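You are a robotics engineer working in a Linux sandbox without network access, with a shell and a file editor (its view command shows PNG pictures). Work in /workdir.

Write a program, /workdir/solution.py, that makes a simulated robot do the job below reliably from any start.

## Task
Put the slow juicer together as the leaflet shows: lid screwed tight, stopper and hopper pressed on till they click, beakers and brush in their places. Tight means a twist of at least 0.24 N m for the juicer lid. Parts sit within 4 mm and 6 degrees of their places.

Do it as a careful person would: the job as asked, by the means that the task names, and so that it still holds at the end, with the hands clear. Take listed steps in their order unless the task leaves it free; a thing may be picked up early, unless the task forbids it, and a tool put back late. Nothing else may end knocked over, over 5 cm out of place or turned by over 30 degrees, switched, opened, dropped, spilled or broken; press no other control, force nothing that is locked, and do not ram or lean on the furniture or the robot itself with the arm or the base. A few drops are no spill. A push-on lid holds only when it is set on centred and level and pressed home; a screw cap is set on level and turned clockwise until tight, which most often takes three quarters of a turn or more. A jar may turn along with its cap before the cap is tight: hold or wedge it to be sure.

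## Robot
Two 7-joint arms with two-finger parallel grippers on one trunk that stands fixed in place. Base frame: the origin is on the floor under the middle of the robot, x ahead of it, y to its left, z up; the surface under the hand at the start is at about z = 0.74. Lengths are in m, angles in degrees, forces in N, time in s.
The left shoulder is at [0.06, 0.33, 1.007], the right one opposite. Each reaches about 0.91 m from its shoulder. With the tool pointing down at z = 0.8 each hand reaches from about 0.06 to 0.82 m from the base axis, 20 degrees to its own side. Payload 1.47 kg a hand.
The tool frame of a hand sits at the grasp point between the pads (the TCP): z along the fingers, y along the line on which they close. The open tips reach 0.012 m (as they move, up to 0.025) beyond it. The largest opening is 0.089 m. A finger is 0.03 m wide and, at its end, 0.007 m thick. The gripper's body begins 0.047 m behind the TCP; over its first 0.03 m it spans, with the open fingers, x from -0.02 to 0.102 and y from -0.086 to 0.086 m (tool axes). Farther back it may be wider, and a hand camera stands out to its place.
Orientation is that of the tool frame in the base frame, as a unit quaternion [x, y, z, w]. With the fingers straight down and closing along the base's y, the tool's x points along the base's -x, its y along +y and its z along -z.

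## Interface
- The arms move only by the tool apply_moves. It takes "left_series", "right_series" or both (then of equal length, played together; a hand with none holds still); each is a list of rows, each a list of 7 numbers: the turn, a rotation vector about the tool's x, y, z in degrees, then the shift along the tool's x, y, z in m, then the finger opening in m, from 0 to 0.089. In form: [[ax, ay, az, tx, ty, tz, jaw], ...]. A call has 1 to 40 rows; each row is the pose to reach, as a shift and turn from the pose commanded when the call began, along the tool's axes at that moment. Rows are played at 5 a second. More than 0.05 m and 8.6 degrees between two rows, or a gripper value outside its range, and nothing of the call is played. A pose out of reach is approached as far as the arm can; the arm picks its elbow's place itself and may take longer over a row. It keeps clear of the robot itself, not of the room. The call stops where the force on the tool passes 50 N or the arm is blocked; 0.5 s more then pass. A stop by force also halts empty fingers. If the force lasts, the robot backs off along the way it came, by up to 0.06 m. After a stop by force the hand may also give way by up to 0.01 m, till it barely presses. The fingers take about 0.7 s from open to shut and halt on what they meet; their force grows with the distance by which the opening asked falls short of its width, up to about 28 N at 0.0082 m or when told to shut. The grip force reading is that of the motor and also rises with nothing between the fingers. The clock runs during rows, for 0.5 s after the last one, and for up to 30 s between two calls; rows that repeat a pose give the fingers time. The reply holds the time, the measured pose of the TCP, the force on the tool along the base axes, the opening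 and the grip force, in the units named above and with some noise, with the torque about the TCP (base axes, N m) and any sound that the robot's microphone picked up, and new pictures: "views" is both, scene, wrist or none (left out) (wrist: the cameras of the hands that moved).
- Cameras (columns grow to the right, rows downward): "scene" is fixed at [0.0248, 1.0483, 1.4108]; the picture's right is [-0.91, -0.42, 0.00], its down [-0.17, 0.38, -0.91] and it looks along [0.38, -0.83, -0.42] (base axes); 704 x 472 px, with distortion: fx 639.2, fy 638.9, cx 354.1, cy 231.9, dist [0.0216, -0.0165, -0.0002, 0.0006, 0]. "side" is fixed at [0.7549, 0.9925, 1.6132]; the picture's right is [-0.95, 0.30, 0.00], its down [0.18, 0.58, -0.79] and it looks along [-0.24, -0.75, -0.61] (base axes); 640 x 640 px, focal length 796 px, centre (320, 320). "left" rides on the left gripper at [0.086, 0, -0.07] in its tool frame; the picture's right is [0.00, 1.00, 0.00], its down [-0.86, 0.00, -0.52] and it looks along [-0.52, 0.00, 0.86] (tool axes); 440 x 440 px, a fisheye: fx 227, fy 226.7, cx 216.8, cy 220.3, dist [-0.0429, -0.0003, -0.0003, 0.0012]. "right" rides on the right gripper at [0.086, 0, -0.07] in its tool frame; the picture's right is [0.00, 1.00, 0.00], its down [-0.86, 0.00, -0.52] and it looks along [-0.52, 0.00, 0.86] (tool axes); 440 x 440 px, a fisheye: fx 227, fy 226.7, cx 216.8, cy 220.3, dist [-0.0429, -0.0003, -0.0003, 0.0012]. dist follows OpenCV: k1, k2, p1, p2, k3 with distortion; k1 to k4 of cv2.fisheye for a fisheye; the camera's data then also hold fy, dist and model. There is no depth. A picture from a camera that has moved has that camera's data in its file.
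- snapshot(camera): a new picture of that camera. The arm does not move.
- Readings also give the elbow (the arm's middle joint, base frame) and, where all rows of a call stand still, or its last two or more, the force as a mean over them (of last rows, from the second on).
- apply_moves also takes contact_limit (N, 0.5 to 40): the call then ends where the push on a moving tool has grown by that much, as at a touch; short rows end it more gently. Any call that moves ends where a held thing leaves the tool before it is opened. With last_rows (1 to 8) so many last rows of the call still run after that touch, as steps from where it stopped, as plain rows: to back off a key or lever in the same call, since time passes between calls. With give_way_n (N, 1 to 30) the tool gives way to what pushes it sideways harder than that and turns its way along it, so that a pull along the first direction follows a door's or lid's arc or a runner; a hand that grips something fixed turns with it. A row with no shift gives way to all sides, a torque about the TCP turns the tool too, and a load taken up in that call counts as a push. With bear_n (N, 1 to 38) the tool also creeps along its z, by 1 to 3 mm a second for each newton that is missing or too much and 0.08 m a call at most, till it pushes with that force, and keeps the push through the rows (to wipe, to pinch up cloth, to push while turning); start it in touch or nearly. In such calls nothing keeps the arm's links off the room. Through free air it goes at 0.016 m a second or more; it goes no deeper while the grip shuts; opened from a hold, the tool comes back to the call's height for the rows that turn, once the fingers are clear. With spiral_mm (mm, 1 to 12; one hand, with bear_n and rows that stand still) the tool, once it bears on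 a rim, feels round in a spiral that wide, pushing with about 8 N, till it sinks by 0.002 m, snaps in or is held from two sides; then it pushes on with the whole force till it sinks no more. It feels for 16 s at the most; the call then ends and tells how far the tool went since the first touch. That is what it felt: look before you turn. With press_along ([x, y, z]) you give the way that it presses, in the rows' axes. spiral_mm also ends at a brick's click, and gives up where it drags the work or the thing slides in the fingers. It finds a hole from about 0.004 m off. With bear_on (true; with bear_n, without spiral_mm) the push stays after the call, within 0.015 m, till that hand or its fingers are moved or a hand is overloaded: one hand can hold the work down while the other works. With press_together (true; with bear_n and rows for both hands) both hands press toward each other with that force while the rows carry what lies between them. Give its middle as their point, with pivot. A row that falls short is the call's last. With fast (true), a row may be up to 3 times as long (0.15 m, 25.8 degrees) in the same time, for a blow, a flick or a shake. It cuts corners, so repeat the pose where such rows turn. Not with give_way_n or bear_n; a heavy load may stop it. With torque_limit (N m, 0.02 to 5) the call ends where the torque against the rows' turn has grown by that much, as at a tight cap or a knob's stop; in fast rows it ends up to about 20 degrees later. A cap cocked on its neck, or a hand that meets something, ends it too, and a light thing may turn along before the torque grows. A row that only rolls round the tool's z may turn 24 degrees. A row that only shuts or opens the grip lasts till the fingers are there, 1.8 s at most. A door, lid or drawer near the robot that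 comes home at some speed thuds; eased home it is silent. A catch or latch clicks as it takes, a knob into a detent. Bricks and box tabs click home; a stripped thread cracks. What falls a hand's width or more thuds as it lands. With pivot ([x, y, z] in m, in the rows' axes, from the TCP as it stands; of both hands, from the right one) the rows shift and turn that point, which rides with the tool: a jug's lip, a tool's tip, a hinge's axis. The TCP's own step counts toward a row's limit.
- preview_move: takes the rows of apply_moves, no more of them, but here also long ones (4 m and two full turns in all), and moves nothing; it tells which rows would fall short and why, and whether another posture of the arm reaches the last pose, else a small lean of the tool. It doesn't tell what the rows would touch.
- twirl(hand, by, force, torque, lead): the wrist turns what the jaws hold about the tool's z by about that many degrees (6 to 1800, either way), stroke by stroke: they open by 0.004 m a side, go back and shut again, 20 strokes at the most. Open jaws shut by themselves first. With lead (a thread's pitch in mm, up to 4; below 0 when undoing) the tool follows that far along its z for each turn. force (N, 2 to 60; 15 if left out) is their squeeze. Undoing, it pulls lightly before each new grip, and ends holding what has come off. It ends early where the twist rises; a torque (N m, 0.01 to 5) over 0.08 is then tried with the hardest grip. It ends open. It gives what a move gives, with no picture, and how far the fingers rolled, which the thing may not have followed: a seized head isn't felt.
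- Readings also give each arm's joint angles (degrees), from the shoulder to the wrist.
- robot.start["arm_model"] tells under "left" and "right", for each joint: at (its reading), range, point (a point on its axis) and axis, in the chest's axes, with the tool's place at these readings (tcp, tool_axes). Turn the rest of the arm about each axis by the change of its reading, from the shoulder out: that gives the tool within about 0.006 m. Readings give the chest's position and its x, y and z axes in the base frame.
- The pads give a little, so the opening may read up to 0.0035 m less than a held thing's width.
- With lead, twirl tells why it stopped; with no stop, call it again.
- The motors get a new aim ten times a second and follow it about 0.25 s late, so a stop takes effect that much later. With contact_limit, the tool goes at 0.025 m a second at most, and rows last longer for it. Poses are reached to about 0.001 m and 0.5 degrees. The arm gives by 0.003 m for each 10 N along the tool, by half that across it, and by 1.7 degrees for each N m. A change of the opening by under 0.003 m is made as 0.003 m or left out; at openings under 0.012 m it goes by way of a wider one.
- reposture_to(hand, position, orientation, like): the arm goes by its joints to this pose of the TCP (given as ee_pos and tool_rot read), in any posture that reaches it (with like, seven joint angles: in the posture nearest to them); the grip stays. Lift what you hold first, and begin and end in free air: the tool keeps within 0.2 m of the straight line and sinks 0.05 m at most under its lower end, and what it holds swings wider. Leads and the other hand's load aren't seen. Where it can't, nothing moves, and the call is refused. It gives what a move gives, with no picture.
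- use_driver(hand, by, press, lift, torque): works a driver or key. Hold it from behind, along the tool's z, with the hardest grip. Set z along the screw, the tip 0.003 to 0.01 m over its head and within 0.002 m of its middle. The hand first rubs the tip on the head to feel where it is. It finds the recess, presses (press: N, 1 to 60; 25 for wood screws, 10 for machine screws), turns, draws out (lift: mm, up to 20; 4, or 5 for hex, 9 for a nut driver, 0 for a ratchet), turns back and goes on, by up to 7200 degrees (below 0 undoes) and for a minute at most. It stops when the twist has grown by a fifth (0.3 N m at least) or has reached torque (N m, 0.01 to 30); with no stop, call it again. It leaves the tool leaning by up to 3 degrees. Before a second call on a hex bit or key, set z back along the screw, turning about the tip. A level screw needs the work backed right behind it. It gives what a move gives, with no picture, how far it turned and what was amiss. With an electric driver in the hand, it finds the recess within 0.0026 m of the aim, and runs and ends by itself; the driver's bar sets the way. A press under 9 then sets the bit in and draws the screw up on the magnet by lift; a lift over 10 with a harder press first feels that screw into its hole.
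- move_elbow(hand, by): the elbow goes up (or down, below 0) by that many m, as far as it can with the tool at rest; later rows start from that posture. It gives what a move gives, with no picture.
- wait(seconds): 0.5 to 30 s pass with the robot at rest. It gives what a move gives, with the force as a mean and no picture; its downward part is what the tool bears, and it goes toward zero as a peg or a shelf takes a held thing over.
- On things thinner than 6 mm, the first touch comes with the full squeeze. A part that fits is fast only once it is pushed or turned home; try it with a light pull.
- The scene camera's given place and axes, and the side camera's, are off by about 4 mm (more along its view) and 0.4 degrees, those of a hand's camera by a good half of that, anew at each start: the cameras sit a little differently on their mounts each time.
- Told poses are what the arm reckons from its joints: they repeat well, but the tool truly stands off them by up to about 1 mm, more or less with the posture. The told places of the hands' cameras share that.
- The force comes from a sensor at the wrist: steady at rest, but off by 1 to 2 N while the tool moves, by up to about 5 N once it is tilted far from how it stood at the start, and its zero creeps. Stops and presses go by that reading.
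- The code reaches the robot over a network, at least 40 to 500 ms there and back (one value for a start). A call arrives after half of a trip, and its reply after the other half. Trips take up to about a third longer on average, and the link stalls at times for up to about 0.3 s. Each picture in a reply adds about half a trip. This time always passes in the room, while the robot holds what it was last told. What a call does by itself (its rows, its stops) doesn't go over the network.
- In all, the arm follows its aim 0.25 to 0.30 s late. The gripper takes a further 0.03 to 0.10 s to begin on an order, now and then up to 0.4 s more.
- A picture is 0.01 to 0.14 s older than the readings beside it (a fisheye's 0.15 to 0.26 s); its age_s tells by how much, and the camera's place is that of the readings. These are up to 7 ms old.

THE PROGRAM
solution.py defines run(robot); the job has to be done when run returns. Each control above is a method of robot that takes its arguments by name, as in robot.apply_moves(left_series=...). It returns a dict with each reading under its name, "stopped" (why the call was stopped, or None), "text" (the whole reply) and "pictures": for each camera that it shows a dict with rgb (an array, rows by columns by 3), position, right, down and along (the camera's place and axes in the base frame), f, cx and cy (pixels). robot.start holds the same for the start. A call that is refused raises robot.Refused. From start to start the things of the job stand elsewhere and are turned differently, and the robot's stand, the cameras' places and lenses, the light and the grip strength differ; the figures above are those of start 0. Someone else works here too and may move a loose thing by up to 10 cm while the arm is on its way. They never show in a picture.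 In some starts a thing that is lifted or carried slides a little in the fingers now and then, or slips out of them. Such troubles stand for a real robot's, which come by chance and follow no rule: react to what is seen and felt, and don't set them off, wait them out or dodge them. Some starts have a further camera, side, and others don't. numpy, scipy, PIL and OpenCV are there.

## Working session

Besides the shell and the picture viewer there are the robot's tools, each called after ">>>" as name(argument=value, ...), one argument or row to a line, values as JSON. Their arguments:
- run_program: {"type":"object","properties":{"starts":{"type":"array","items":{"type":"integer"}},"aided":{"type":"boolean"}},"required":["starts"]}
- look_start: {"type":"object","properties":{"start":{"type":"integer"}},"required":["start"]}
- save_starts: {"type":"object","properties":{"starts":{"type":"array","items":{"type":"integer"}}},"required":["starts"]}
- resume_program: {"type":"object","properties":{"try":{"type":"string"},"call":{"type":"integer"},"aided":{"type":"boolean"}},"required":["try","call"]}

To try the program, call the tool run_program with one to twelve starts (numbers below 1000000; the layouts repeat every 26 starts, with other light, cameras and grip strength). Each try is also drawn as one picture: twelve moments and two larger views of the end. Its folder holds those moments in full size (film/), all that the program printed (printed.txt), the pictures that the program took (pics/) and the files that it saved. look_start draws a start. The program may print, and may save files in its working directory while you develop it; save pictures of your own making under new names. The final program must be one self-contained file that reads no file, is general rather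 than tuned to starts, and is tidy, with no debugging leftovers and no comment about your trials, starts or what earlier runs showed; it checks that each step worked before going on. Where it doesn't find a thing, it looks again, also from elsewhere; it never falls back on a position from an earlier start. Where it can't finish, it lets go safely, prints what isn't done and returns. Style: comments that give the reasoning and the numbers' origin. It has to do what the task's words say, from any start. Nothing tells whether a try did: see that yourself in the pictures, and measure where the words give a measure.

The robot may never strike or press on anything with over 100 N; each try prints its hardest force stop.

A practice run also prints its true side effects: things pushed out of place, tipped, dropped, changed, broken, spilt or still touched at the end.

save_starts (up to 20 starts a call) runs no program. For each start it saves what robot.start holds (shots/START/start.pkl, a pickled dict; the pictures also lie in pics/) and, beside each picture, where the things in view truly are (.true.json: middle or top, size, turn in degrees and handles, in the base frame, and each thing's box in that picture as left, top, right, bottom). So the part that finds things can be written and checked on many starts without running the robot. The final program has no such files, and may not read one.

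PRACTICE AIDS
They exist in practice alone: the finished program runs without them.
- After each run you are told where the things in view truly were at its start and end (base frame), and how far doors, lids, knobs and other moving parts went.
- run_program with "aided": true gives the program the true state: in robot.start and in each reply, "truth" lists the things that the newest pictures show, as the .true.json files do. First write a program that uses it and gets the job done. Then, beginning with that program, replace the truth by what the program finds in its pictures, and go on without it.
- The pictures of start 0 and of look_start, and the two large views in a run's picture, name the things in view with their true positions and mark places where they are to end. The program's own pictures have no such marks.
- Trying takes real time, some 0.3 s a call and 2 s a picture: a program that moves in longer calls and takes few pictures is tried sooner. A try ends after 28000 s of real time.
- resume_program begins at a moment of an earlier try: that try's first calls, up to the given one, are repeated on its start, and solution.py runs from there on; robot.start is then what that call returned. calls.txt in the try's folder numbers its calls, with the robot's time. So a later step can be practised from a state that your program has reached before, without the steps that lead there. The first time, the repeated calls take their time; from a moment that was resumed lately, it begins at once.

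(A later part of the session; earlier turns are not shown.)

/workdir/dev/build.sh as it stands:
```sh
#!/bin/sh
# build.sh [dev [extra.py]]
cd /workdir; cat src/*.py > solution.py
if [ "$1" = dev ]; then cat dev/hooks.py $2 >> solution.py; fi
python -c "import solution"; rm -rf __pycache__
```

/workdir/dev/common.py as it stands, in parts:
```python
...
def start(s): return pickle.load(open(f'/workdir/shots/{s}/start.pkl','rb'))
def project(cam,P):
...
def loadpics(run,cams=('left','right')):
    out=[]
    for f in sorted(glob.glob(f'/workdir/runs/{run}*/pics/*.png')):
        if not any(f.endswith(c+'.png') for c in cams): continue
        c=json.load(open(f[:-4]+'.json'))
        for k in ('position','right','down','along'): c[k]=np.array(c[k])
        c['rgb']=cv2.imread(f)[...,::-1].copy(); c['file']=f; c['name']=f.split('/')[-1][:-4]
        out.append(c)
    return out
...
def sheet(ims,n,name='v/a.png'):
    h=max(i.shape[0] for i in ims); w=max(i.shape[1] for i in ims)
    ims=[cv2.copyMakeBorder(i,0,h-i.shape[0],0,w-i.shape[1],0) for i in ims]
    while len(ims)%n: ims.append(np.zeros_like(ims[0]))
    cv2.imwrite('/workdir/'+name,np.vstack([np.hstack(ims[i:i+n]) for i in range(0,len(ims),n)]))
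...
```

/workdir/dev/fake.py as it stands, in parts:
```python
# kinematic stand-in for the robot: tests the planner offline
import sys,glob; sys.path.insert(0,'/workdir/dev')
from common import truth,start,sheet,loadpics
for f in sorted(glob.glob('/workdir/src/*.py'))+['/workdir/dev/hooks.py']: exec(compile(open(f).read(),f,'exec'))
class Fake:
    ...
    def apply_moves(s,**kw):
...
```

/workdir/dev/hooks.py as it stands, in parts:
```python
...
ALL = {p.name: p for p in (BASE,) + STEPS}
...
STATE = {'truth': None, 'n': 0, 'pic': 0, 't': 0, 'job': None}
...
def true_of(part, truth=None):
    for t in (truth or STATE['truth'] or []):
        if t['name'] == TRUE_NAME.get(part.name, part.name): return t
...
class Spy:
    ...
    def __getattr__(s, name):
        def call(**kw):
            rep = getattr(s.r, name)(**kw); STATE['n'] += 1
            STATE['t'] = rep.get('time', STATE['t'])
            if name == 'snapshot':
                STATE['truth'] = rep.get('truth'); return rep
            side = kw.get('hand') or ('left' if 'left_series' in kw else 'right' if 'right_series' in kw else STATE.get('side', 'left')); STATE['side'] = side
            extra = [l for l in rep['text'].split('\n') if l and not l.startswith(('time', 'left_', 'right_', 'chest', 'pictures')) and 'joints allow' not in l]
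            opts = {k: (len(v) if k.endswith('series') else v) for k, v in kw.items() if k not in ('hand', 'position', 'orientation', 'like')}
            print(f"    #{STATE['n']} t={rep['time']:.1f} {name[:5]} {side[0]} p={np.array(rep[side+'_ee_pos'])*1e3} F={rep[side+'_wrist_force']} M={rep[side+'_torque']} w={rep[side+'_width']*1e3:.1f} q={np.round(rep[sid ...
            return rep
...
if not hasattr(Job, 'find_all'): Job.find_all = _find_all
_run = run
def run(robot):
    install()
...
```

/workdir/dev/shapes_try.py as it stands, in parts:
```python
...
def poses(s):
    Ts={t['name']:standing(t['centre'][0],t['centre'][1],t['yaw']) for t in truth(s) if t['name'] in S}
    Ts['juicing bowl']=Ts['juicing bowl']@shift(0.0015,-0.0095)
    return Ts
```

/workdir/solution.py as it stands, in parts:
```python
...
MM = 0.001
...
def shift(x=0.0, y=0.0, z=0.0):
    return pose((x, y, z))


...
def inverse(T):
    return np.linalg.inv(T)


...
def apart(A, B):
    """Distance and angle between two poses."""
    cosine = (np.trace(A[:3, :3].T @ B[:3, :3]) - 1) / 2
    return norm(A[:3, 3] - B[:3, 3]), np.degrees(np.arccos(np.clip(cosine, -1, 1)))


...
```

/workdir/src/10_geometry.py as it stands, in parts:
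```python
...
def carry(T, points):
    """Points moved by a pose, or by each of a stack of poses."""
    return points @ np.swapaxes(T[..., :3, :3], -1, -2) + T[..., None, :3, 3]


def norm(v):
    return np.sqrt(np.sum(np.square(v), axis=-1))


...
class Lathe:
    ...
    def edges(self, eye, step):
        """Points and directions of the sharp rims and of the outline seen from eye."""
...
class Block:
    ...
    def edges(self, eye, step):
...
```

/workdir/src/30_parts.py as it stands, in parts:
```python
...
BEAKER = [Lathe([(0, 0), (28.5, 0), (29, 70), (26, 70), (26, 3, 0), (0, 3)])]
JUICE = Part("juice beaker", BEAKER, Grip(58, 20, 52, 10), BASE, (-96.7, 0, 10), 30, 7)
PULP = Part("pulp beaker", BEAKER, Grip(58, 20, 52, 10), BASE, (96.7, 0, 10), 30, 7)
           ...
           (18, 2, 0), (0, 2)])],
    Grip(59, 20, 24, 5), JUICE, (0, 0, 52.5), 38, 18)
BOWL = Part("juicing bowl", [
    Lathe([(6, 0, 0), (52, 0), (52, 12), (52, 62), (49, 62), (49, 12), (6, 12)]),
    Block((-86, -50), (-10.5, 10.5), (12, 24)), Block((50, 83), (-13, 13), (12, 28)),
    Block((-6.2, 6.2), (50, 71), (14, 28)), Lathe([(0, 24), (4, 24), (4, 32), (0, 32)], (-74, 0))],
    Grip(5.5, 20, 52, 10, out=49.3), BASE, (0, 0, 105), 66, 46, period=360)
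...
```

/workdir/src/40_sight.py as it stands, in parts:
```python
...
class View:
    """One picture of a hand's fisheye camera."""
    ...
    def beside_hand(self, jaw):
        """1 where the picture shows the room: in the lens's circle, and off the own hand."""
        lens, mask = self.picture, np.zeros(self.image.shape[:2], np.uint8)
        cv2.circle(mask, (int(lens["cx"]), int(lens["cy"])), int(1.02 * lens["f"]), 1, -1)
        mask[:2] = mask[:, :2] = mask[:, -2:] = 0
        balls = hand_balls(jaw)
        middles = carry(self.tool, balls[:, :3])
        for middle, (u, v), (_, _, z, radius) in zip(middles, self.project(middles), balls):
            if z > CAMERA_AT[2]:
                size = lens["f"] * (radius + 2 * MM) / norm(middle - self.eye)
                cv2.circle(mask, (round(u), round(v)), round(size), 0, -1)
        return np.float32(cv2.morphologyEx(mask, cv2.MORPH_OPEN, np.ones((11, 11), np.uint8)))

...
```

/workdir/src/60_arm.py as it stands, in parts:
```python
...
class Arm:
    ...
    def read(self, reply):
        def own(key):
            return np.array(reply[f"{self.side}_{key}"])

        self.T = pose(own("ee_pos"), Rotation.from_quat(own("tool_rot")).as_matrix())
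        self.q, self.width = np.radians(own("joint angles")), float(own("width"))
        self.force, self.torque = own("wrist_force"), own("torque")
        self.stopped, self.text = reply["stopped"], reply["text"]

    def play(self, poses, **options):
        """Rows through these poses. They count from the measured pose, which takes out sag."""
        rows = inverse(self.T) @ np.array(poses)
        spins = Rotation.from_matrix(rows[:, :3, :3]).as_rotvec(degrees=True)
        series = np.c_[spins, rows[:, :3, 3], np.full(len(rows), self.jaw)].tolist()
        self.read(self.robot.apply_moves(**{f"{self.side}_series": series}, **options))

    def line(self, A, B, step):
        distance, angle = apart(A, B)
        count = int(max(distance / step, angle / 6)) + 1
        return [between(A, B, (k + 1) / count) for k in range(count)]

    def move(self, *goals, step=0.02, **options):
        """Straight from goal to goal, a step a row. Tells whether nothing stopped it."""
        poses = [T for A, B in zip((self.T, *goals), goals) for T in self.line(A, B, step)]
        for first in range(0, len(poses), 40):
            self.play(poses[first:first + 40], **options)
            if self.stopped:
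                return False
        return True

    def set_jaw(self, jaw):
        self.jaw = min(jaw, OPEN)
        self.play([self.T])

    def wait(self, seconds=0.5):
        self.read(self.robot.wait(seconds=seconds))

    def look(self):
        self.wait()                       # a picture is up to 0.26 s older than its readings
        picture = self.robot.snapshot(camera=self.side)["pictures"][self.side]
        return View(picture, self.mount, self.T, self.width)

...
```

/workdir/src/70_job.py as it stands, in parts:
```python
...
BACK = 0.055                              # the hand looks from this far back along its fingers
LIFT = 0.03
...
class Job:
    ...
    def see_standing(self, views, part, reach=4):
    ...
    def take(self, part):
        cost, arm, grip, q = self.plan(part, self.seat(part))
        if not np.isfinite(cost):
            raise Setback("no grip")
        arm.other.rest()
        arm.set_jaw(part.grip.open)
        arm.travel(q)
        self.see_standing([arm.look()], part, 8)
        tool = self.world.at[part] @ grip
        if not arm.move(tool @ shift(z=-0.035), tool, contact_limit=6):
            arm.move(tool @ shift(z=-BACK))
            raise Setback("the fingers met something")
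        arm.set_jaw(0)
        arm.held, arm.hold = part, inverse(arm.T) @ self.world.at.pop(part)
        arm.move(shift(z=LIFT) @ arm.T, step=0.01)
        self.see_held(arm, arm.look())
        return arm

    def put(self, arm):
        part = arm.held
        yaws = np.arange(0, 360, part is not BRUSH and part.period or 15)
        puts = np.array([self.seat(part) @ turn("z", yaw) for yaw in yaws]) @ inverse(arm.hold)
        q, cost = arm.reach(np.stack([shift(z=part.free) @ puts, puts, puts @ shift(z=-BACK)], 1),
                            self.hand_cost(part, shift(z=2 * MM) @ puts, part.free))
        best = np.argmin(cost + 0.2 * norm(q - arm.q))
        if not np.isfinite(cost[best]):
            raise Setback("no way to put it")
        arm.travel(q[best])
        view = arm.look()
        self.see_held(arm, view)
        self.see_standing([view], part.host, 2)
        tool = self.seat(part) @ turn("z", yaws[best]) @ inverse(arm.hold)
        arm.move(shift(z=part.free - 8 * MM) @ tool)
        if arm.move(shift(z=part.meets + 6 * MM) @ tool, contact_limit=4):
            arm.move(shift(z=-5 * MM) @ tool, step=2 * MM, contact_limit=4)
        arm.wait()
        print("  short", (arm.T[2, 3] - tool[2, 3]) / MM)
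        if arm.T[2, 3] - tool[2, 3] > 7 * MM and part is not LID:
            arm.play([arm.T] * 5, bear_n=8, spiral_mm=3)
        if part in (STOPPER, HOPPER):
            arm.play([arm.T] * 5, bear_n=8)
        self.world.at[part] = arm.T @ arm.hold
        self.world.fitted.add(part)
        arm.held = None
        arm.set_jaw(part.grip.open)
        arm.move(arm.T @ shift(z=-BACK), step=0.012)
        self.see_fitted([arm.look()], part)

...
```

>>> run_program(
  starts=[0],
  aided=true,
)

```text
start 0: the program ran to its end; ended at 141 s after 100 calls; force stops 0; side effects: none; picture: runs/008_start0/film.png
truly, at the start (base frame, m): juicer base middle [0.579, -0.039, 0.815], turned -92.0 degrees; juice beaker middle [0.469, 0.188, 0.775], turned -171.0 degrees; pulp beaker middle [0.348, 0.05, 0.775], turned 163.0 degrees; foam sieve middle [0.368, 0.189, 0.753], turned -131.0 degrees; juicing bowl middle [0.626, 0.273, 0.771], turned 99.0 degrees; wiper frame middle [0.383, -0.282, 0.77], turned -125.0 degrees; strainer cone middle [0.543, -0.264, 0.775], turned -95.0 degrees; auger middle [0.723, -0.048, 0.782], turned 81.0 degrees; food pusher middle [0.506, -0.455, 0.788], turned -152.0 degrees; cleaning brush middle [0.445, 0.012, 0.748], turned 20.0 degrees; spout stopper middle [0.763, 0.274, 0.751], turned 85.0 degrees; juicer lid middle [0.738, -0.293, 0.787], turned -92.0 degrees; juicer hopper middle [0.76, 0.185, 0.761], turned 90.0 degrees; feeder flower middle [0.485, 0.415, 0.746], turned -44.0 degrees; bee guard middle [0.555, 0.415, 0.748], turned 90.0 degrees; feeder flower middle [0.485, 0.485, 0.746], turned -67.0 degrees
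truly, at the end (base frame, m): juicer base middle [0.579, -0.039, 0.815], turned -92.0 degrees; juice beaker middle [0.584, 0.055, 0.787], turned 158.0 degrees; pulp beaker middle [0.576, -0.135, 0.787], turned 147.0 degrees; foam sieve middle [0.585, 0.054, 0.817], turned -152.0 degrees; juicing bowl middle [0.627, 0.265, 0.771], turned 98.0 degrees; wiper frame middle [0.383, -0.282, 0.77], turned -125.0 degrees; strainer cone middle [0.543, -0.264, 0.775], turned -95.0 degrees; auger middle [0.723, -0.048, 0.782], turned 81.0 degrees; food pusher middle [0.506, -0.455, 0.788], turned -152.0 degrees; cleaning brush middle [0.445, 0.012, 0.748], turned 20.0 degrees; spout stopper middle [0.763, 0.274, 0.751], turned 85.0 degrees; juicer lid middle [0.738, -0.293, 0.787], turned -92.0 degrees; juicer hopper middle [0.76, 0.185, 0.761], turned 90.0 degrees; bee guard middle [0.625, 0.415, 0.748], turned 90.0 degrees; bee guard middle [0.555, 0.415, 0.748], turned 90.0 degrees; feeder flower middle [0.485, 0.415, 0.746], turned -44.0 degrees
```

```bash
cd /workdir; cat /tmp/p1.txt; sed 's/ q=\[[^]]*\]//; s/_series//' runs/008_start0/printed.txt | grep -v "repos\| wait " | cut -c1-260
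```

```text
0 jui:r0/0 pul:r0/0 foa:l0/2 jui:l0/1 spo:l0/2 wip:r0/2 str:r0/0 aug:r15/2 lid:r0/0 hop:l35/0 foo:r30/2 cle:l45/3 T=252 calls=167 cpu=17
1 jui:r0/0 pul:r0/0[no clear way for the right arm] foa:r0/2 jui:l0/0 spo:r0/1 wip:l0/2 str:r0/0 aug:r15/2 lid:r0/1 hop:l35/0 foo:r15/1 cle:l45/2 T=247 calls=163 cpu=16
2 jui:l0/1 pul:r0/1 foa:r0/2 jui:l0/0 spo:l0/1 wip:r0/2 str:r0/0 aug:r30/5 lid:r0/0 hop:l35/0 foo:r15/1 cle:l45/3 T=260 calls=170 cpu=16
3 jui:l0/1 pul:r0/0 foa:r0/2 jui:l0/0 spo:l0/2 wip:r0/2 str:r0/1 aug:r0/1 lid:r15/1 hop:l35/0 foo:r15/1 cle:r45/2 T=255 calls=170 cpu=16
4 jui:l0/0 pul:l15/4 foa:l0/2 jui:l0/1 spo:l0/1 wip:r0/2 str:r15/2 aug:r15/2 lid:r15/1 hop:l35/0 foo:r15/2 cle:r45/2[no clear way for the right arm] T=239 calls=160 cpu=17
5 jui:l0/1 pul:r0/1 foa:l0/2 jui:l0/1 spo:r0/1 wip:r0/2 str:r0/0 aug:r0/1 lid:r0/1 hop:l35/0 foo:r15/1 cle:l45/3[no clear way for the left arm] T=249 calls=163 cpu=17
6 jui:r0/0 pul:r0/1 foa:r0/2 jui:l0/0 spo:l30/5 wip:r0/2 str:l0/1 aug:r15/2 lid:r0/1 hop:l35/0 foo:r15/1 cle:l45/2 T=259 calls=171 cpu=17
7 jui:l0/1 pul:r0/0 foa:l0/2 jui:l0/0 spo:r15/5 wip:r0/2 str:r0/0 aug:l15/2 lid:r0/1 hop:l35/0 foo:r15/1 cle:r55/3[no clear way for the right arm] T=245 calls=162 cpu=16
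8 jui:r0/0 pul:r0/1 foa:r0/2 jui:l0/0 spo:l0/1 wip:r0/2 str:r0/0 aug:r15/2 lid:r0/0 hop:r35/0 foo:r30/2 cle:l45/3 T=247 calls=169 cpu=17
9 jui:l0/1 pul:r0/0 foa:l0/2 jui:l0/1 spo:l15/3 wip:l0/2 str:r0/1 aug:r30/3 lid:r15/1 hop:l35/0 foo:r15/2 cle:l45/2 T=262 calls=169 cpu=18
10 jui:r0/1 pul:r0/1 foa:l0/2 jui:l0/0 spo:l15/4 wip:r0/2 str:r0/1 aug:l15/2 lid:r0/1 hop:l35/0 foo:r15/1 cle:l45/2 T=261 calls=169 cpu=17
  stand base s=0.77 n=4360 c=[579.6 -38.6 814.5] yaw=-92.4 tilt=0.0 | err=[ 0.6  0.4 -0.5] tyaw=-92.0 ttilt=0 0.6s
  stand juice beaker s=0.75 n=758 c=[469.4 187.2 775. ] yaw=-171.0 tilt=0.0 | err=[ 0.4 -0.8  0. ] tyaw=-171.0 ttilt=0 0.0s
  stand pulp beaker s=0.83 n=708 c=[348.8  49.6 775. ] yaw=163.0 tilt=0.0 | err=[ 0.8 -0.4  0. ] tyaw=163.0 ttilt=0 0.0s
  stand foam sieve s=0.86 n=522 c=[368.5 188.2 753.5] yaw=-131.0 tilt=0.0 | err=[ 0.5 -0.8  0.5] tyaw=-131.0 ttilt=0 0.0s
  stand juicing bowl s=0.64 n=1551 c=[626.6 272.8 771. ] yaw=98.6 tilt=0.0 | err=[ 0.6 -0.2  0. ] tyaw=99.0 ttilt=0 0.2s
  stand spout stopper s=0.68 n=127 c=[764.2 273.9 750.5] yaw=85.0 tilt=0.0 | err=[ 1.2 -0.1 -0.5] tyaw=85.0 ttilt=0 0.0s
  stand wiper frame s=0.77 n=2077 c=[ 382.4 -281.8  770.5] yaw=-124.9 tilt=0.0 | err=[-0.6  0.2  0.5] tyaw=-125.0 ttilt=0 0.3s
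  stand strainer cone s=0.73 n=967 c=[ 543.4 -263.5  775.5] yaw=-95.0 tilt=0.0 | err=[0.4 0.5 0.5] tyaw=-95.0 ttilt=0 0.0s
  stand auger s=0.41 n=540 c=[723.6 -49.  782. ] yaw=80.2 tilt=0.0 | err=[ 0.6 -1.   0. ] tyaw=81.0 ttilt=0 0.1s
  stand juicer lid s=0.63 n=1216 c=[ 738.2 -292.6  787.5] yaw=-92.0 tilt=0.0 | err=[0.2 0.4 0.5] tyaw=-92.0 ttilt=0 0.0s
  stand juicer hopper s=0.76 n=727 c=[761.  184.7 761. ] yaw=90.0 tilt=0.0 | err=[ 1.  -0.3  0. ] tyaw=90.0 ttilt=0 0.0s
  stand food pusher s=0.62 n=449 c=[ 506.5 -455.4  788. ] yaw=-152.0 tilt=0.0 | err=[ 0.5 -0.4  0. ] tyaw=-152.0 ttilt=0 0.0s
  stand cleaning brush s=0.75 n=692 c=[444.9  11.7 748. ] yaw=107.3 tilt=90.0 | err=[-0.1 -0.3  0. ] tyaw=20.0 ttilt=90 0.1s
PLAN juice beaker cost=0.2 right lean=0 0.4s
    #28 t=48.8 apply r p=[ 639.5 -199.6 1019.9] F=[-0.3, 0.2, 0.1] M=[-0.04, -0.06, 0.0] w=78.0 {'right': 1} 
  stand juice beaker s=0.95 n=217 c=[469.1 188.5 775. ] yaw=-171.0 tilt=0.0 | err=[0.1 0.5 0. ] tyaw=-171.0 ttilt=0 0.0s
    #32 t=54.8 apply r p=[468.9 188.5 803.2] F=[-0.4, 0.2, 0.1] M=[-0.02, -0.07, 0.01] w=78.0 {'right': 3, 'contact_limit': 6} 
    #33 t=56.6 apply r p=[469.  188.4 803.4] F=[-0.1, 0.3, 0.3] M=[-0.04, -0.03, 0.01] w=58.1 {'right': 1} 
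    #34 t=58.0 apply r p=[468.7 188.4 833.3] F=[-0.7, 0.0, -0.9] M=[-0.01, -0.11, 0.0] w=58.1 {'right': 4} 
  held juice beaker s=0.87 n=196 c=[468.8 189.7 806.7] yaw=-171.0 tilt=0.2 | err=[-0.2  1.7  1.7] tyaw=-171.0 ttilt=0
  held juice beaker s=0.92 n=195 c=[583.   58.1 814.9] yaw=162.7 tilt=0.1 | err=[0.  2.1 1.9] tyaw=158.0 ttilt=0
  stand base s=0.78 n=317 c=[580.  -40.4 814.5] yaw=-92.0 tilt=0.0 | err=[ 1.  -1.4 -0.5] tyaw=-92.0 ttilt=0 0.0s
    #40 t=62.7 apply r p=[583.3  55.  834.3] F=[-0.1, 0.2, -0.2] M=[-0.03, -0.03, 0.0] w=57.7 {'right': 1} 
    #41 t=63.7 apply r p=[582.9  55.5 824.4] F=[-0.4, -0.2, 0.2] M=[0.03, -0.07, 0.01] w=57.7 {'right': 1, 'contact_limit': 4} 
    #42 t=65.8 apply r p=[583.6  56.  815.7] F=[-0.3, 0.4, 0.3] M=[0.07, -0.02, 0.0] w=57.7 {'right': 9, 'contact_limit': 4} ["stopped in row 8 (right hand): the force on the tool changed by as much as was asked; the commanded pose now lies on the row's line, 
  short 4.106387612139772
    #44 t=68.2 apply r p=[583.9  55.  816. ] F=[-0.3, 0.0, -0.1] M=[0.01, -0.06, 0.0] w=77.7 {'right': 1} 
    #45 t=69.8 apply r p=[583.4  55.9 871.2] F=[0.4, 0.1, 0.1] M=[0.0, 0.06, -0.01] w=77.7 {'right': 5} 
  FITTED juice beaker s=0.95 n=219 c=[583.8  56.6 788.6] yaw=163.3 tilt=0.6 | err=[-0.2  1.6  1.6] tyaw=158.0 ttilt=0
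PLAN pulp beaker cost=0.4 right lean=0 0.4s
    #48 t=72.3 apply r p=[583.   56.1 870.5] F=[0.2, -0.2, 0.1] M=[0.03, 0.03, 0.0] w=77.7 {'right': 1} 
  stand pulp beaker s=0.84 n=217 c=[348.7  50.6 775. ] yaw=163.0 tilt=0.0 | err=[0.7 0.6 0. ] tyaw=163.0 ttilt=0 0.0s
    #52 t=78.6 apply r p=[348.7  50.1 802.9] F=[0.0, -0.3, 0.1] M=[0.03, -0.02, 0.0] w=77.7 {'right': 4, 'contact_limit': 6} 
    #53 t=80.3 apply r p=[348.9  50.5 803. ] F=[-0.2, 0.1, 0.1] M=[0.0, -0.03, 0.0] w=58.1 {'right': 1} 
    #54 t=81.8 apply r p=[349.   50.5 833.1] F=[-0.1, 0.0, -0.5] M=[0.0, -0.02, -0.01] w=58.1 {'right': 4} 
  held pulp beaker s=0.79 n=195 c=[349.5  50.7 805.5] yaw=163.0 tilt=0.4 | err=[ 0.5 -0.3  0.5] tyaw=163.0 ttilt=0
  held pulp beaker s=0.75 n=164 c=[ 576.2 -136.7  814.9] yaw=148.0 tilt=0.6 | err=[0.2 0.3 0.9] tyaw=148.0 ttilt=0
  stand base s=0.68 n=592 c=[579.9 -38.3 814.5] yaw=-92.2 tilt=0.0 | err=[ 0.9  0.7 -0.5] tyaw=-92.0 ttilt=0 0.0s
    #61 t=88.7 apply r p=[ 575.6 -135.6  834. ] F=[0.1, 0.2, -0.1] M=[-0.04, 0.0, -0.01] w=58.1 {'right': 1} 
    #62 t=89.7 apply r p=[ 576.3 -135.5  826.1] F=[-0.3, 0.1, -0.4] M=[-0.02, -0.06, 0.01] w=58.1 {'right': 1, 'contact_limit': 4} 
    #63 t=92.0 apply r p=[ 575.8 -135.7  815.1] F=[-0.1, -0.2, 0.5] M=[-0.01, 0.01, 0.0] w=58.1 {'right': 10, 'contact_limit': 4} ["stopped in row 8 (right hand): the force on the tool changed by as much as was asked; the commanded pose now lies on the row's l
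  short 2.963799898638042
    #65 t=94.1 apply r p=[ 575.9 -135.7  815.1] F=[0.0, 0.2, 0.0] M=[-0.03, -0.01, 0.01] w=78.0 {'right': 1} 
    #66 t=95.8 apply r p=[ 574.8 -136.5  869.8] F=[0.0, 0.0, 0.1] M=[0.0, -0.01, 0.0] w=78.0 {'right': 5} 
  FITTED pulp beaker s=0.83 n=194 c=[ 575.6 -134.5  788. ] yaw=147.6 tilt=0.7 | err=[-0.4  0.5  1. ] tyaw=147.0 ttilt=0
PLAN foam sieve cost=2.0 left lean=0 0.4s
    #70 t=101.3 apply l p=[ 300.1  329.9 1046.9] F=[-0.1, -0.2, -0.3] M=[0.04, -0.01, 0.0] w=78.8 {'left': 1} 
  stand foam sieve s=0.92 n=167 c=[368.4 187.7 753.5] yaw=-131.0 tilt=0.0 | err=[ 0.4 -1.3  0.5] tyaw=-131.0 ttilt=0 0.0s
    #74 t=107.3 apply l p=[368.7 187.5 779.4] F=[0.0, -0.2, -0.4] M=[0.04, 0.0, 0.0] w=78.8 {'left': 4, 'contact_limit': 6} 
    #75 t=109.1 apply l p=[368.7 187.5 779.7] F=[-0.1, -0.3, -0.1] M=[0.05, -0.02, 0.0] w=58.8 {'left': 1} 
    #76 t=110.6 apply l p=[368.5 187.8 809.4] F=[0.0, -0.1, -0.7] M=[0.02, 0.0, 0.0] w=58.8 {'left': 4} 
  held foam sieve s=0.88 n=202 c=[367.6 187.6 783.3] yaw=-131.0 tilt=0.8 | err=[ 0.6 -1.4  0.3] tyaw=-131.0 ttilt=0
  held foam sieve s=0.87 n=203 c=[584.   57.  858.4] yaw=-151.5 tilt=0.5 | err=[ 0.  -1.   0.4] tyaw=-152.0 ttilt=1
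  stand juice beaker s=0.81 n=127 c=[584.8  53.4 789.1] yaw=163.3 tilt=0.1 | err=[ 0.8 -1.6  2.1] tyaw=158.0 ttilt=0 0.0s
    #83 t=117.3 apply l p=[585.   53.8 876.4] F=[0.1, -0.1, -0.7] M=[0.02, 0.02, 0.0] w=58.8 {'left': 1} 
    #84 t=118.2 apply l p=[583.8  53.5 869.2] F=[-0.1, 0.1, -0.4] M=[-0.01, 0.0, 0.0] w=58.8 {'left': 1, 'contact_limit': 4} 
    #85 t=122.1 apply l p=[585.5  53.3 843.5] F=[0.0, -0.1, -0.1] M=[0.02, -0.05, -0.01] w=58.8 {'left': 15, 'contact_limit': 4} ["stopped in row 15 (left hand): the force on the tool changed by as much as was asked; the commanded pose now lies on the row's li
  short -2.2984077697896232
    #87 t=124.2 apply l p=[585.5  53.3 843.5] F=[-0.5, 0.0, -0.4] M=[0.0, -0.06, 0.0] w=78.8 {'left': 1} 
    #88 t=125.9 apply l p=[585.2  54.2 899.1] F=[-0.2, -0.1, -0.4] M=[0.02, -0.02, -0.01] w=78.8 {'left': 5} 
  FITTED foam sieve s=0.88 n=168 c=[585.4  53.3 817.5] yaw=-151.5 tilt=0.9 | err=[ 0.4 -0.7  0.5] tyaw=-152.0 ttilt=0
PLAN juicing bowl cost=0.7 left lean=0 1.2s
    #91 t=129.8 apply l p=[585.   54.1 898.7] F=[-0.2, 0.1, -0.4] M=[0.0, -0.02, -0.01] w=25.5 {'left': 1} 
  stand juicing bowl s=0.70 n=432 c=[626.8 272.  771. ] yaw=100.3 tilt=0.0 | err=[ 0.8 -1.   0. ] tyaw=99.0 ttilt=0 0.2s
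    #95 t=136.1 apply l p=[645.1 227.4 806.5] F=[-0.1, -0.1, -0.3] M=[0.03, -0.01, 0.0] w=25.5 {'left': 4, 'contact_limit': 6} 
    #96 t=137.3 apply l p=[645.1 227.4 806.8] F=[-0.4, 0.0, 0.5] M=[-0.02, 0.15, 0.01] w=4.9 {'left': 1} 
    #97 t=138.8 apply l p=[645.4 226.8 836.9] F=[0.0, -0.1, -0.9] M=[0.03, 0.01, -0.01] w=3.2 {'left': 4} 
  held juicing bowl s=0.24 n=438 c=[618.7 270.8 806.6] yaw=100.3 tilt=9.9 | err=[-8.3  5.8 35.6] tyaw=98.0 ttilt=0
Traceback (most recent call last):
  File "solution.py", line 1175, in run
    _run(Spy(robot))
    ~~~~^^^^^^^^^^^^
  File "solution.py", line 1105, in run
    Job(robot).run()
    ~~~~~~~~~~~~~~^^
  File "solution.py", line 1101, in run
    self.put(self.take(part))
    ~~~~~~~~^^^^^^^^^^^^^^^^^
  File "solution.py", line 1077, in put
    arm.travel(q[best])
    ~~~~~~~~~~^^^^^^^^^
  File "solution.py", line 926, in travel
    raise Setback(f"the {self.side} arm was held up: {self.stopped}")
<run_path>.Setback: the left arm was held up: stopped (left hand): the held thing left the tool; the commanded pose is now the measured one

cpu 8.253534925
                                                                                                                                                                                                                                                                    
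```

View /workdir/runs/008_start0/film.png

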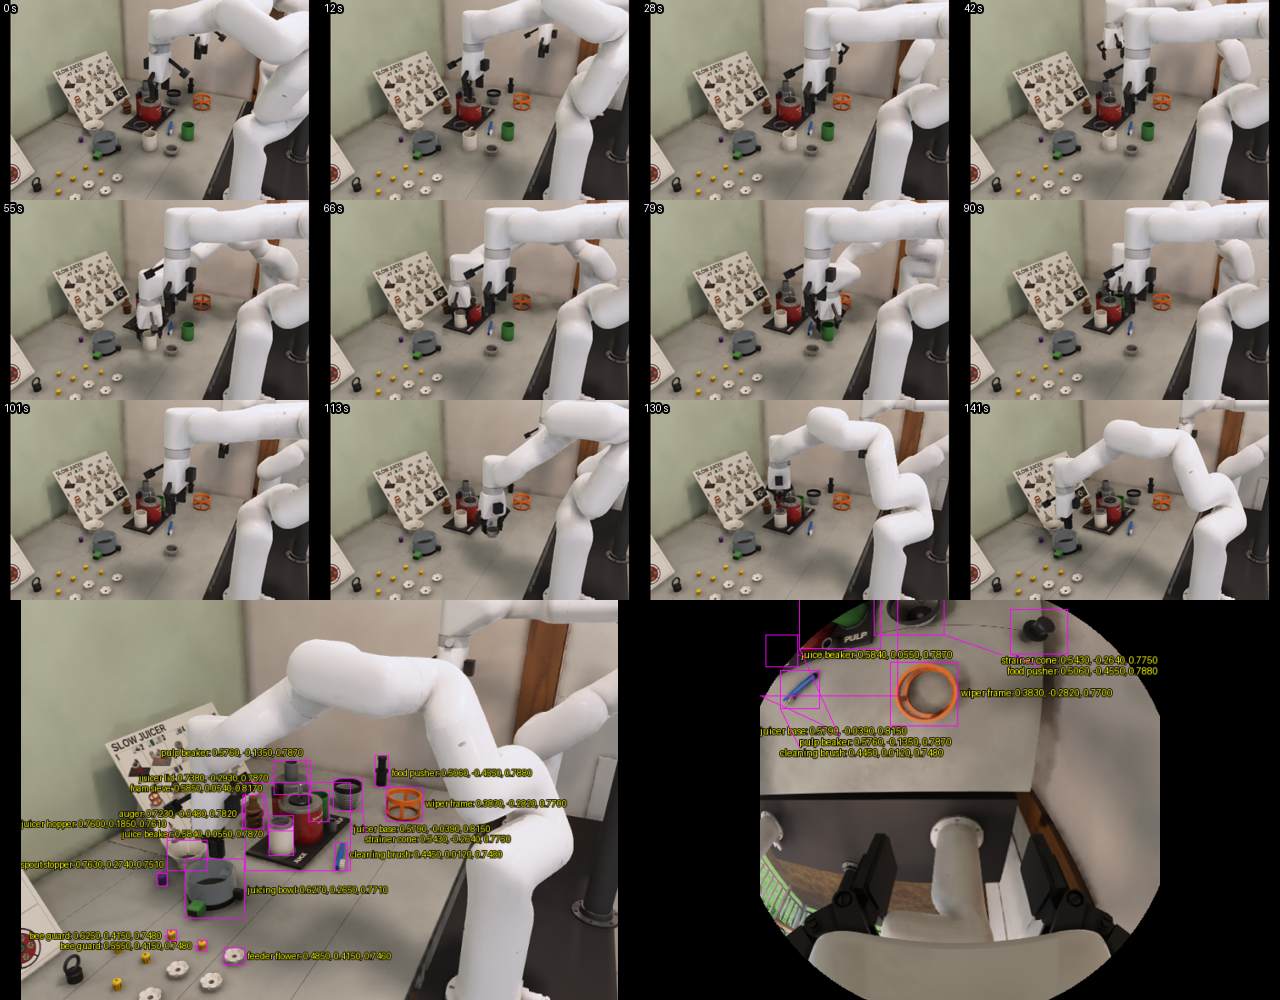

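```bash
cd /workdir && grep "#42 \|#43 \|#9[5-9] \|#100\|#3[0-9] " runs/008_start0/printed.txt | cut -c1-420; ls runs/008_start0/pics/*.png | wc -l; cat > dev/show.py <<'E'
# show.py run i j k ... : wrist pictures (index into the run's log) with the believed edges drawn
import sys,glob; sys.path.insert(0,'/workdir/dev')
from common import truth,start,sheet,loadpics
for f in sorted(glob.glob('/workdir/src/*.py'))+['/workdir/dev/hooks.py']: exec(compile(open(f).read(),f,'exec'))
import json
def load(run):
    d=glob.glob(f'/workdir/runs/{int(run):03d}_*')[0]; L=pickle.load(open(d+'/log.pkl','rb'))
    fs=[f for f in sorted(glob.glob(d+'/pics/*.png')) if f.endswith(('left.png','right.png'))]
    pos=[np.array(json.load(open(f[:-4]+'.json'))['position']) for f in fs]; i=0
    for l in L:
        while i<len(fs) and norm(pos[i]-l['cam']['position'])>2e-4: i+=1
        l['file']=fs[i] if i<len(fs) else None; i+=1
    return L
def view_of(l,mount=None):
    return View(dict(l['cam'],rgb=cv2.imread(l['file'])[...,::-1].copy()),l['mount'] if mount is None else mount,l['tool'],l['jaw'])
def scene_of(l):
    at={ALL[n]:T for n,T in l['at'].items()}
    if l['held']: at[ALL[l['held']]]=l['tool']@l['hold']
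    return at
def draw(v,at,parts=None,k=1.5,focus=None,size=None,mask=True):
    size=size or int(440*k); c=np.array([220,220.])
    if focus is not None:
        a=v.project(carry(at[focus],focus.solid.points)); c=(a.min(0)+a.max(0))/2; k=size/((a.max(0)-a.min(0)).max()+24)
    M=np.array([[-k,0,size/2+k*c[0]],[0,-k,size/2+k*c[1]]])
    im=cv2.warpAffine(v.picture['rgb'][...,::-1],M,(size,size),flags=cv2.INTER_CUBIC); im=(255*(im/255.)**0.75).astype(np.uint8)
    if mask: cv2.drawContours(im,cv2.findContours(np.uint8(cv2.warpAffine(v.usable,M,(size,size))>.5),cv2.RETR_LIST,cv2.CHAIN_APPROX_NONE)[0],-1,(255,0,255))
    for p in (at if parts is None else parts):
        P,D=v.edges(p.solid,at[p],[(o.solid,T) for o,T in at.items() if o is not p])
        if len(P):
            for q in v.project(carry(at[p],P))@M[:,:2].T+M[:,2]: cv2.circle(im,(int(round(q[0]*8)),int(round(q[1]*8))),6,(0,255,255),-1,cv2.LINE_AA,3)
    return im
if __name__=='__main__' and sys.argv[0].endswith('show.py'):
    L=load(sys.argv[1]); ims=[]
    for i in map(int,sys.argv[2:]):
        l=L[i]; im=draw(view_of(l),scene_of(l),k=1.4); cv2.putText(im,f"{i%len(L)} #{l['n']}",(4,16),0,0.6,(0,255,0)); ims.append(im)
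    sheet(ims,min(3,len(ims)))
E
python dev/show.py 8 -3 -2 -1
```

```text
    #30 t=51.8 wait r p=[469.4 187.  858. ] F=[-0.3, -0.1, 0.0] M=[0.01, -0.06, 0.0] w=78.0 q=[59, 44, -11, 72, 8, 64, -82] {'seconds': 0.5} 
    #32 t=54.8 apply r p=[468.9 188.5 803.2] F=[-0.4, 0.2, 0.1] M=[-0.02, -0.07, 0.01] w=78.0 q=[58, 48, -10, 74, 8, 59, -82] {'right_series': 3, 'contact_limit': 6} 
    #33 t=56.6 apply r p=[469.  188.4 803.4] F=[-0.1, 0.3, 0.3] M=[-0.04, -0.03, 0.01] w=58.1 q=[58, 48, -10, 74, 8, 59, -82] {'right_series': 1} 
    #34 t=58.0 apply r p=[468.7 188.4 833.3] F=[-0.7, 0.0, -0.9] M=[-0.01, -0.11, 0.0] w=58.1 q=[58, 46, -10, 72, 8, 62, -81] {'right_series': 4} 
    #35 t=59.1 wait r p=[468.9 188.6 833.6] F=[-0.2, 0.0, -0.4] M=[0.01, -0.04, 0.0] w=58.1 q=[58, 46, -10, 72, 8, 62, -81] {'seconds': 0.5} 
    #37 t=60.5 repos r p=[582.9  58.1 842. ] F=[-1.0, 0.3, -0.8] M=[-0.02, -0.13, 0.02] w=57.7 q=[47, 44, -15, 75, 11, 62, -72] {} 
    #38 t=61.6 wait r p=[583.   57.1 841.7] F=[-0.1, 0.3, -0.5] M=[-0.04, -0.03, -0.01] w=57.7 q=[47, 44, -15, 76, 11, 62, -72] {'seconds': 0.5} 
    #42 t=65.8 apply r p=[583.6  56.  815.7] F=[-0.3, 0.4, 0.3] M=[0.07, -0.02, 0.0] w=57.7 q=[46, 46, -14, 77, 11, 59, -73] {'right_series': 9, 'contact_limit': 4} ["stopped in row 8 (right hand): the force on the tool changed by as much as was asked; the commanded pose now lies on the row's line, as far along as the tool got"]
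    #43 t=66.9 wait r p=[583.3  56.1 815.9] F=[-1.2, 1.7, 0.1] M=[0.15, 0.01, 0.02] w=57.7 q=[46, 46, -14, 77, 11, 59, -73] {'seconds': 0.5} 
    #95 t=136.1 apply l p=[645.1 227.4 806.5] F=[-0.1, -0.1, -0.3] M=[0.03, -0.01, 0.0] w=25.5 q=[24, 36, -17, 96, 13, 50, 12] {'left_series': 4, 'contact_limit': 6} 
    #96 t=137.3 apply l p=[645.1 227.4 806.8] F=[-0.4, 0.0, 0.5] M=[-0.02, 0.15, 0.01] w=4.9 q=[24, 36, -17, 96, 13, 50, 12] {'left_series': 1} 
    #97 t=138.8 apply l p=[645.4 226.8 836.9] F=[0.0, -0.1, -0.9] M=[0.03, 0.01, -0.01] w=3.2 q=[25, 33, -18, 95, 12, 54, 13] {'left_series': 4} 
    #98 t=139.9 wait l p=[645.2 227.1 836.4] F=[-0.2, -0.3, -0.6] M=[0.05, -0.03, -0.01] w=0.0 q=[25, 33, -18, 95, 12, 54, 13] {'seconds': 0.5} 
    #100 t=140.9 repos l p=[645.2 227.1 836.5] F=[-0.3, -0.2, -0.5] M=[0.04, -0.03, -0.01] w=0.0 q=[25, 33, -18, 95, 12, 54, 13] {} ['stopped (left hand): the held thing left the tool; the commanded pose is now the measured one']
26
```

View /workdir/v/a.png

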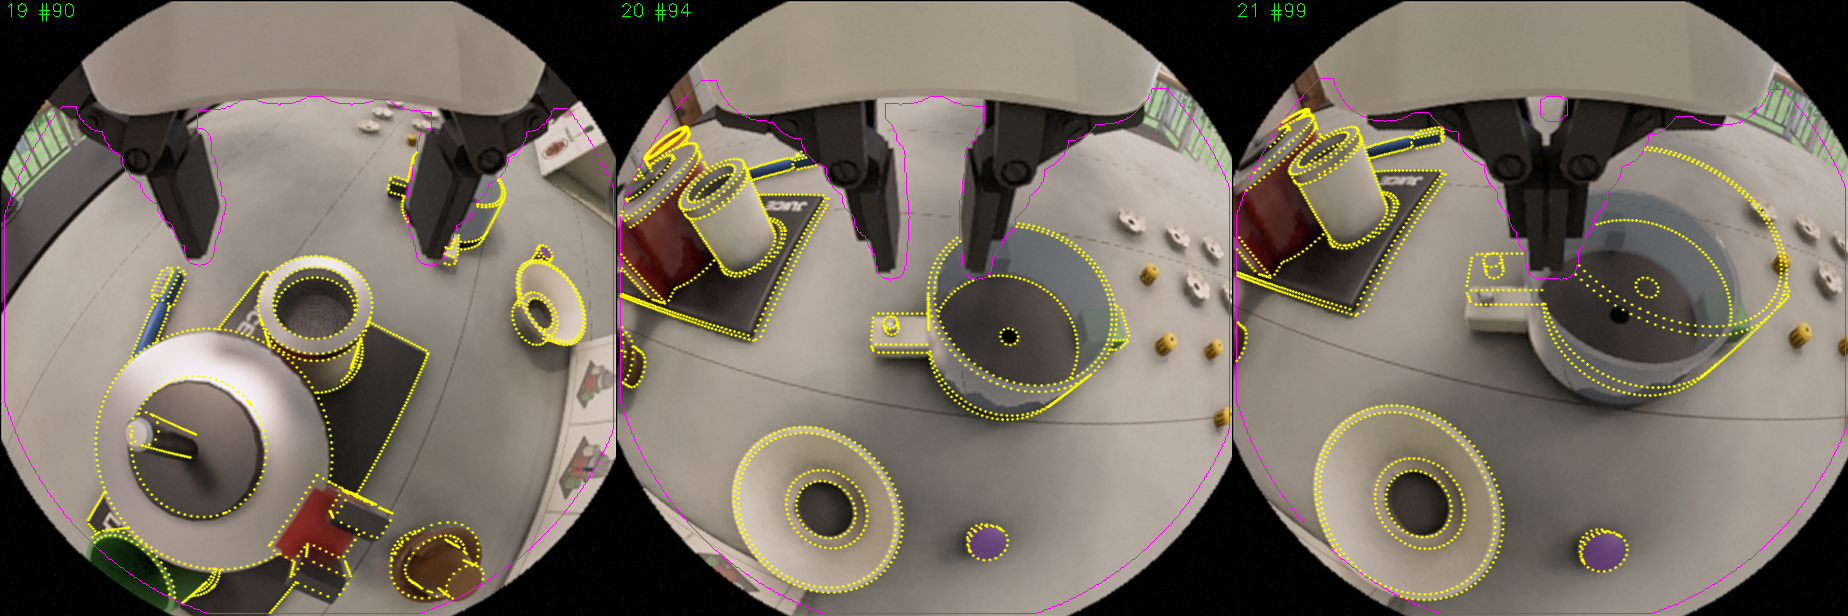

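```bash
cd /workdir && python - <<'E'
s=open('src/60_arm.py').read()
a=s.index('    def play('); b=s.index('    def line(')
s=s[:a]+'''    def play(self, poses, **options):
        rows = inverse(self.aim) @ np.array(poses)
        spins = Rotation.from_matrix(rows[:, :3, :3]).as_rotvec(degrees=True)
        series = np.c_[spins, rows[:, :3, 3], np.full(len(rows), self.jaw)].tolist()
        self.read(self.robot.apply_moves(**{f"{self.side}_series": series}, **options))
        # The reading comes while the tool is still settling on the last row, by up to 1 mm.
        if not self.stopped and "bear_n" not in options and apart(self.T, poses[-1])[0] < 4 * MM:
            self.aim = poses[-1]

'''+s[b:]
s=s.replace('''        self.q, self.width =''','''        self.aim = self.T                 # the pose from which the next rows count
        self.q, self.width =''')
s=s.replace("zip((self.T, *goals), goals)","zip((self.aim, *goals), goals)").replace("self.play([self.T])","self.play([self.aim])")
open('src/60_arm.py','w').write(s)
s=open('src/70_job.py').read()
s=s.replace("arm.play([arm.T]","arm.play([arm.aim]").replace("shift(z=LIFT) @ arm.T","shift(z=LIFT) @ arm.aim").replace("arm.move(arm.T @","arm.move(arm.aim @")
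open('src/70_job.py','w').write(s)
s=open('src/40_sight.py').read(); open('src/40_sight.py','w').write(s.replace("1.02 * lens","1.04 * lens"))
s=open('src/30_parts.py').read(); open('src/30_parts.py','w').write(s.replace("96.7, 0, 10), 30, 7","96.7, 0, 12), 26, 5").replace("(0, 0, 52.5)","(0, 0, 52)"))
s=open('dev/hooks.py').read()
s=s.replace("_run = run\n",'''def restore(job, l):
    w = job.world; w.at = {ALL[n]: T for n, T in l['at'].items()}; w.fitted = {ALL[n] for n in l['fitted']}; w.wall, w.leaflet = l['wall'], l['leaflet']
    STATE['n'] = l['n']
    for a in job.arms:
        a.mount, a.jaw = l['mounts'][a.side], l['jaws'][a.side]
        if a.side == l['side'] and l['held']: a.held, a.hold = ALL[l['held']], l['hold']
    return job.left if l['side'] == 'left' else job.right
RESUME = None
_run = run
''').replace("        _run(Spy(robot))\n","""        spy = Spy(robot)
        if RESUME:
            l, st = pickle.loads(__import__('base64').b64decode(RESUME))
            spy.start = {**st, **robot.wait(seconds=0.5)}; job = Job(spy); arm = restore(job, l); STATE['n'] += 1
            go_on(job, arm)
        else:
            _run(spy)
""")
open('dev/hooks.py','w').write(s)
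E
cat > dev/resume.py <<'E'
# resume.py RUN CALL extra.py : dev build that goes on from the look with that call number; extra.py defines go_on(job, arm)
import sys,glob,pickle,base64,os
d=glob.glob(f'/workdir/runs/{int(sys.argv[1]):03d}_*')[0]; L=pickle.load(open(d+'/log.pkl','rb'))
l=[l for l in L if l['n']==int(sys.argv[2])][0]
st=pickle.load(open(f"/workdir/shots/{int(''.join(c for c in d.split('start')[1].split('_')[0] if c.isdigit()))%26}/start.pkl",'rb')); st={k:st[k] for k in ('arm_model','chest position','chest axes')}
os.system(f'/workdir/dev/build.sh dev {sys.argv[3]}')
open('/workdir/solution.py','a').write(f"\nRESUME = {base64.b64encode(pickle.dumps((l,st)))!r}\n")
E
tail -8 runs/008_start0/calls.txt
cat > /tmp/x.py <<'E'
def go_on(job, arm):
    grip=inverse(job.world.at[BOWL])@arm.T@shift(z=BACK)
    for deeper in (0,0,0.008):
        arm.set_jaw(0.026)
        job.see_standing([arm.look()],BOWL,14)
        tool=job.world.at[BOWL]@grip@shift(z=deeper)
        arm.move(tool@shift(z=-0.04),tool,contact_limit=6); arm.set_jaw(0)
        arm.wait(1)
        arm.move(shift(z=0.02)@tool,step=0.005); arm.wait(2); arm.look(); print(true_of(BOWL)); arm.wait(10); arm.look(); print(true_of(BOWL))
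        if arm.width>0.001: arm.move(tool,contact_limit=4)
        arm.set_jaw(0.026); arm.move(tool@shift(z=-BACK))
E
python dev/resume.py 8 94 /tmp/x.py
```

```text
93 132.8 s wait
94 132.9 s snapshot
95 136.1 s apply_moves
96 137.3 s apply_moves
97 138.8 s apply_moves
98 139.9 s wait
99 140.0 s snapshot
100 140.9 s reposture_to
```

>>> resume_program(
  try="008_start0",
  call=94,
  aided=true,
)

```text
start 0: the program ran to its end; ended at 223 s after 49 calls; force stops 0; side effects: none; picture: runs/009_start0/film.png
truly, at the start (base frame, m): juicer base middle [0.579, -0.039, 0.815], turned -92.0 degrees; juice beaker middle [0.469, 0.188, 0.775], turned -171.0 degrees; pulp beaker middle [0.348, 0.05, 0.775], turned 163.0 degrees; foam sieve middle [0.368, 0.189, 0.753], turned -131.0 degrees; juicing bowl middle [0.626, 0.273, 0.771], turned 99.0 degrees; wiper frame middle [0.383, -0.282, 0.77], turned -125.0 degrees; strainer cone middle [0.543, -0.264, 0.775], turned -95.0 degrees; auger middle [0.723, -0.048, 0.782], turned 81.0 degrees; food pusher middle [0.506, -0.455, 0.788], turned -152.0 degrees; cleaning brush middle [0.445, 0.012, 0.748], turned 20.0 degrees; spout stopper middle [0.763, 0.274, 0.751], turned 85.0 degrees; juicer lid middle [0.738, -0.293, 0.787], turned -92.0 degrees; juicer hopper middle [0.76, 0.185, 0.761], turned 90.0 degrees; feeder flower middle [0.485, 0.415, 0.746], turned -44.0 degrees; bee guard middle [0.555, 0.415, 0.748], turned 90.0 degrees; feeder flower middle [0.485, 0.485, 0.746], turned -67.0 degrees
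truly, at the end (base frame, m): juicer base middle [0.579, -0.039, 0.815], turned -92.0 degrees; juice beaker middle [0.584, 0.055, 0.787], turned 158.0 degrees; pulp beaker middle [0.576, -0.135, 0.787], turned 147.0 degrees; foam sieve middle [0.585, 0.054, 0.817], turned -152.0 degrees; juicing bowl middle [0.628, 0.27, 0.771], turned 99.0 degrees; wiper frame middle [0.383, -0.282, 0.77], turned -125.0 degrees; strainer cone middle [0.543, -0.264, 0.775], turned -95.0 degrees; auger middle [0.723, -0.048, 0.782], turned 81.0 degrees; food pusher middle [0.506, -0.455, 0.788], turned -152.0 degrees; cleaning brush middle [0.445, 0.012, 0.748], turned 20.0 degrees; spout stopper middle [0.763, 0.274, 0.751], turned 85.0 degrees; juicer lid middle [0.738, -0.293, 0.787], turned -92.0 degrees; juicer hopper middle [0.76, 0.185, 0.761], turned 90.0 degrees; bee guard middle [0.625, 0.415, 0.748], turned 90.0 degrees; bee guard middle [0.555, 0.415, 0.748], turned 90.0 degrees; feeder flower middle [0.485, 0.415, 0.746], turned -44.0 degrees
```

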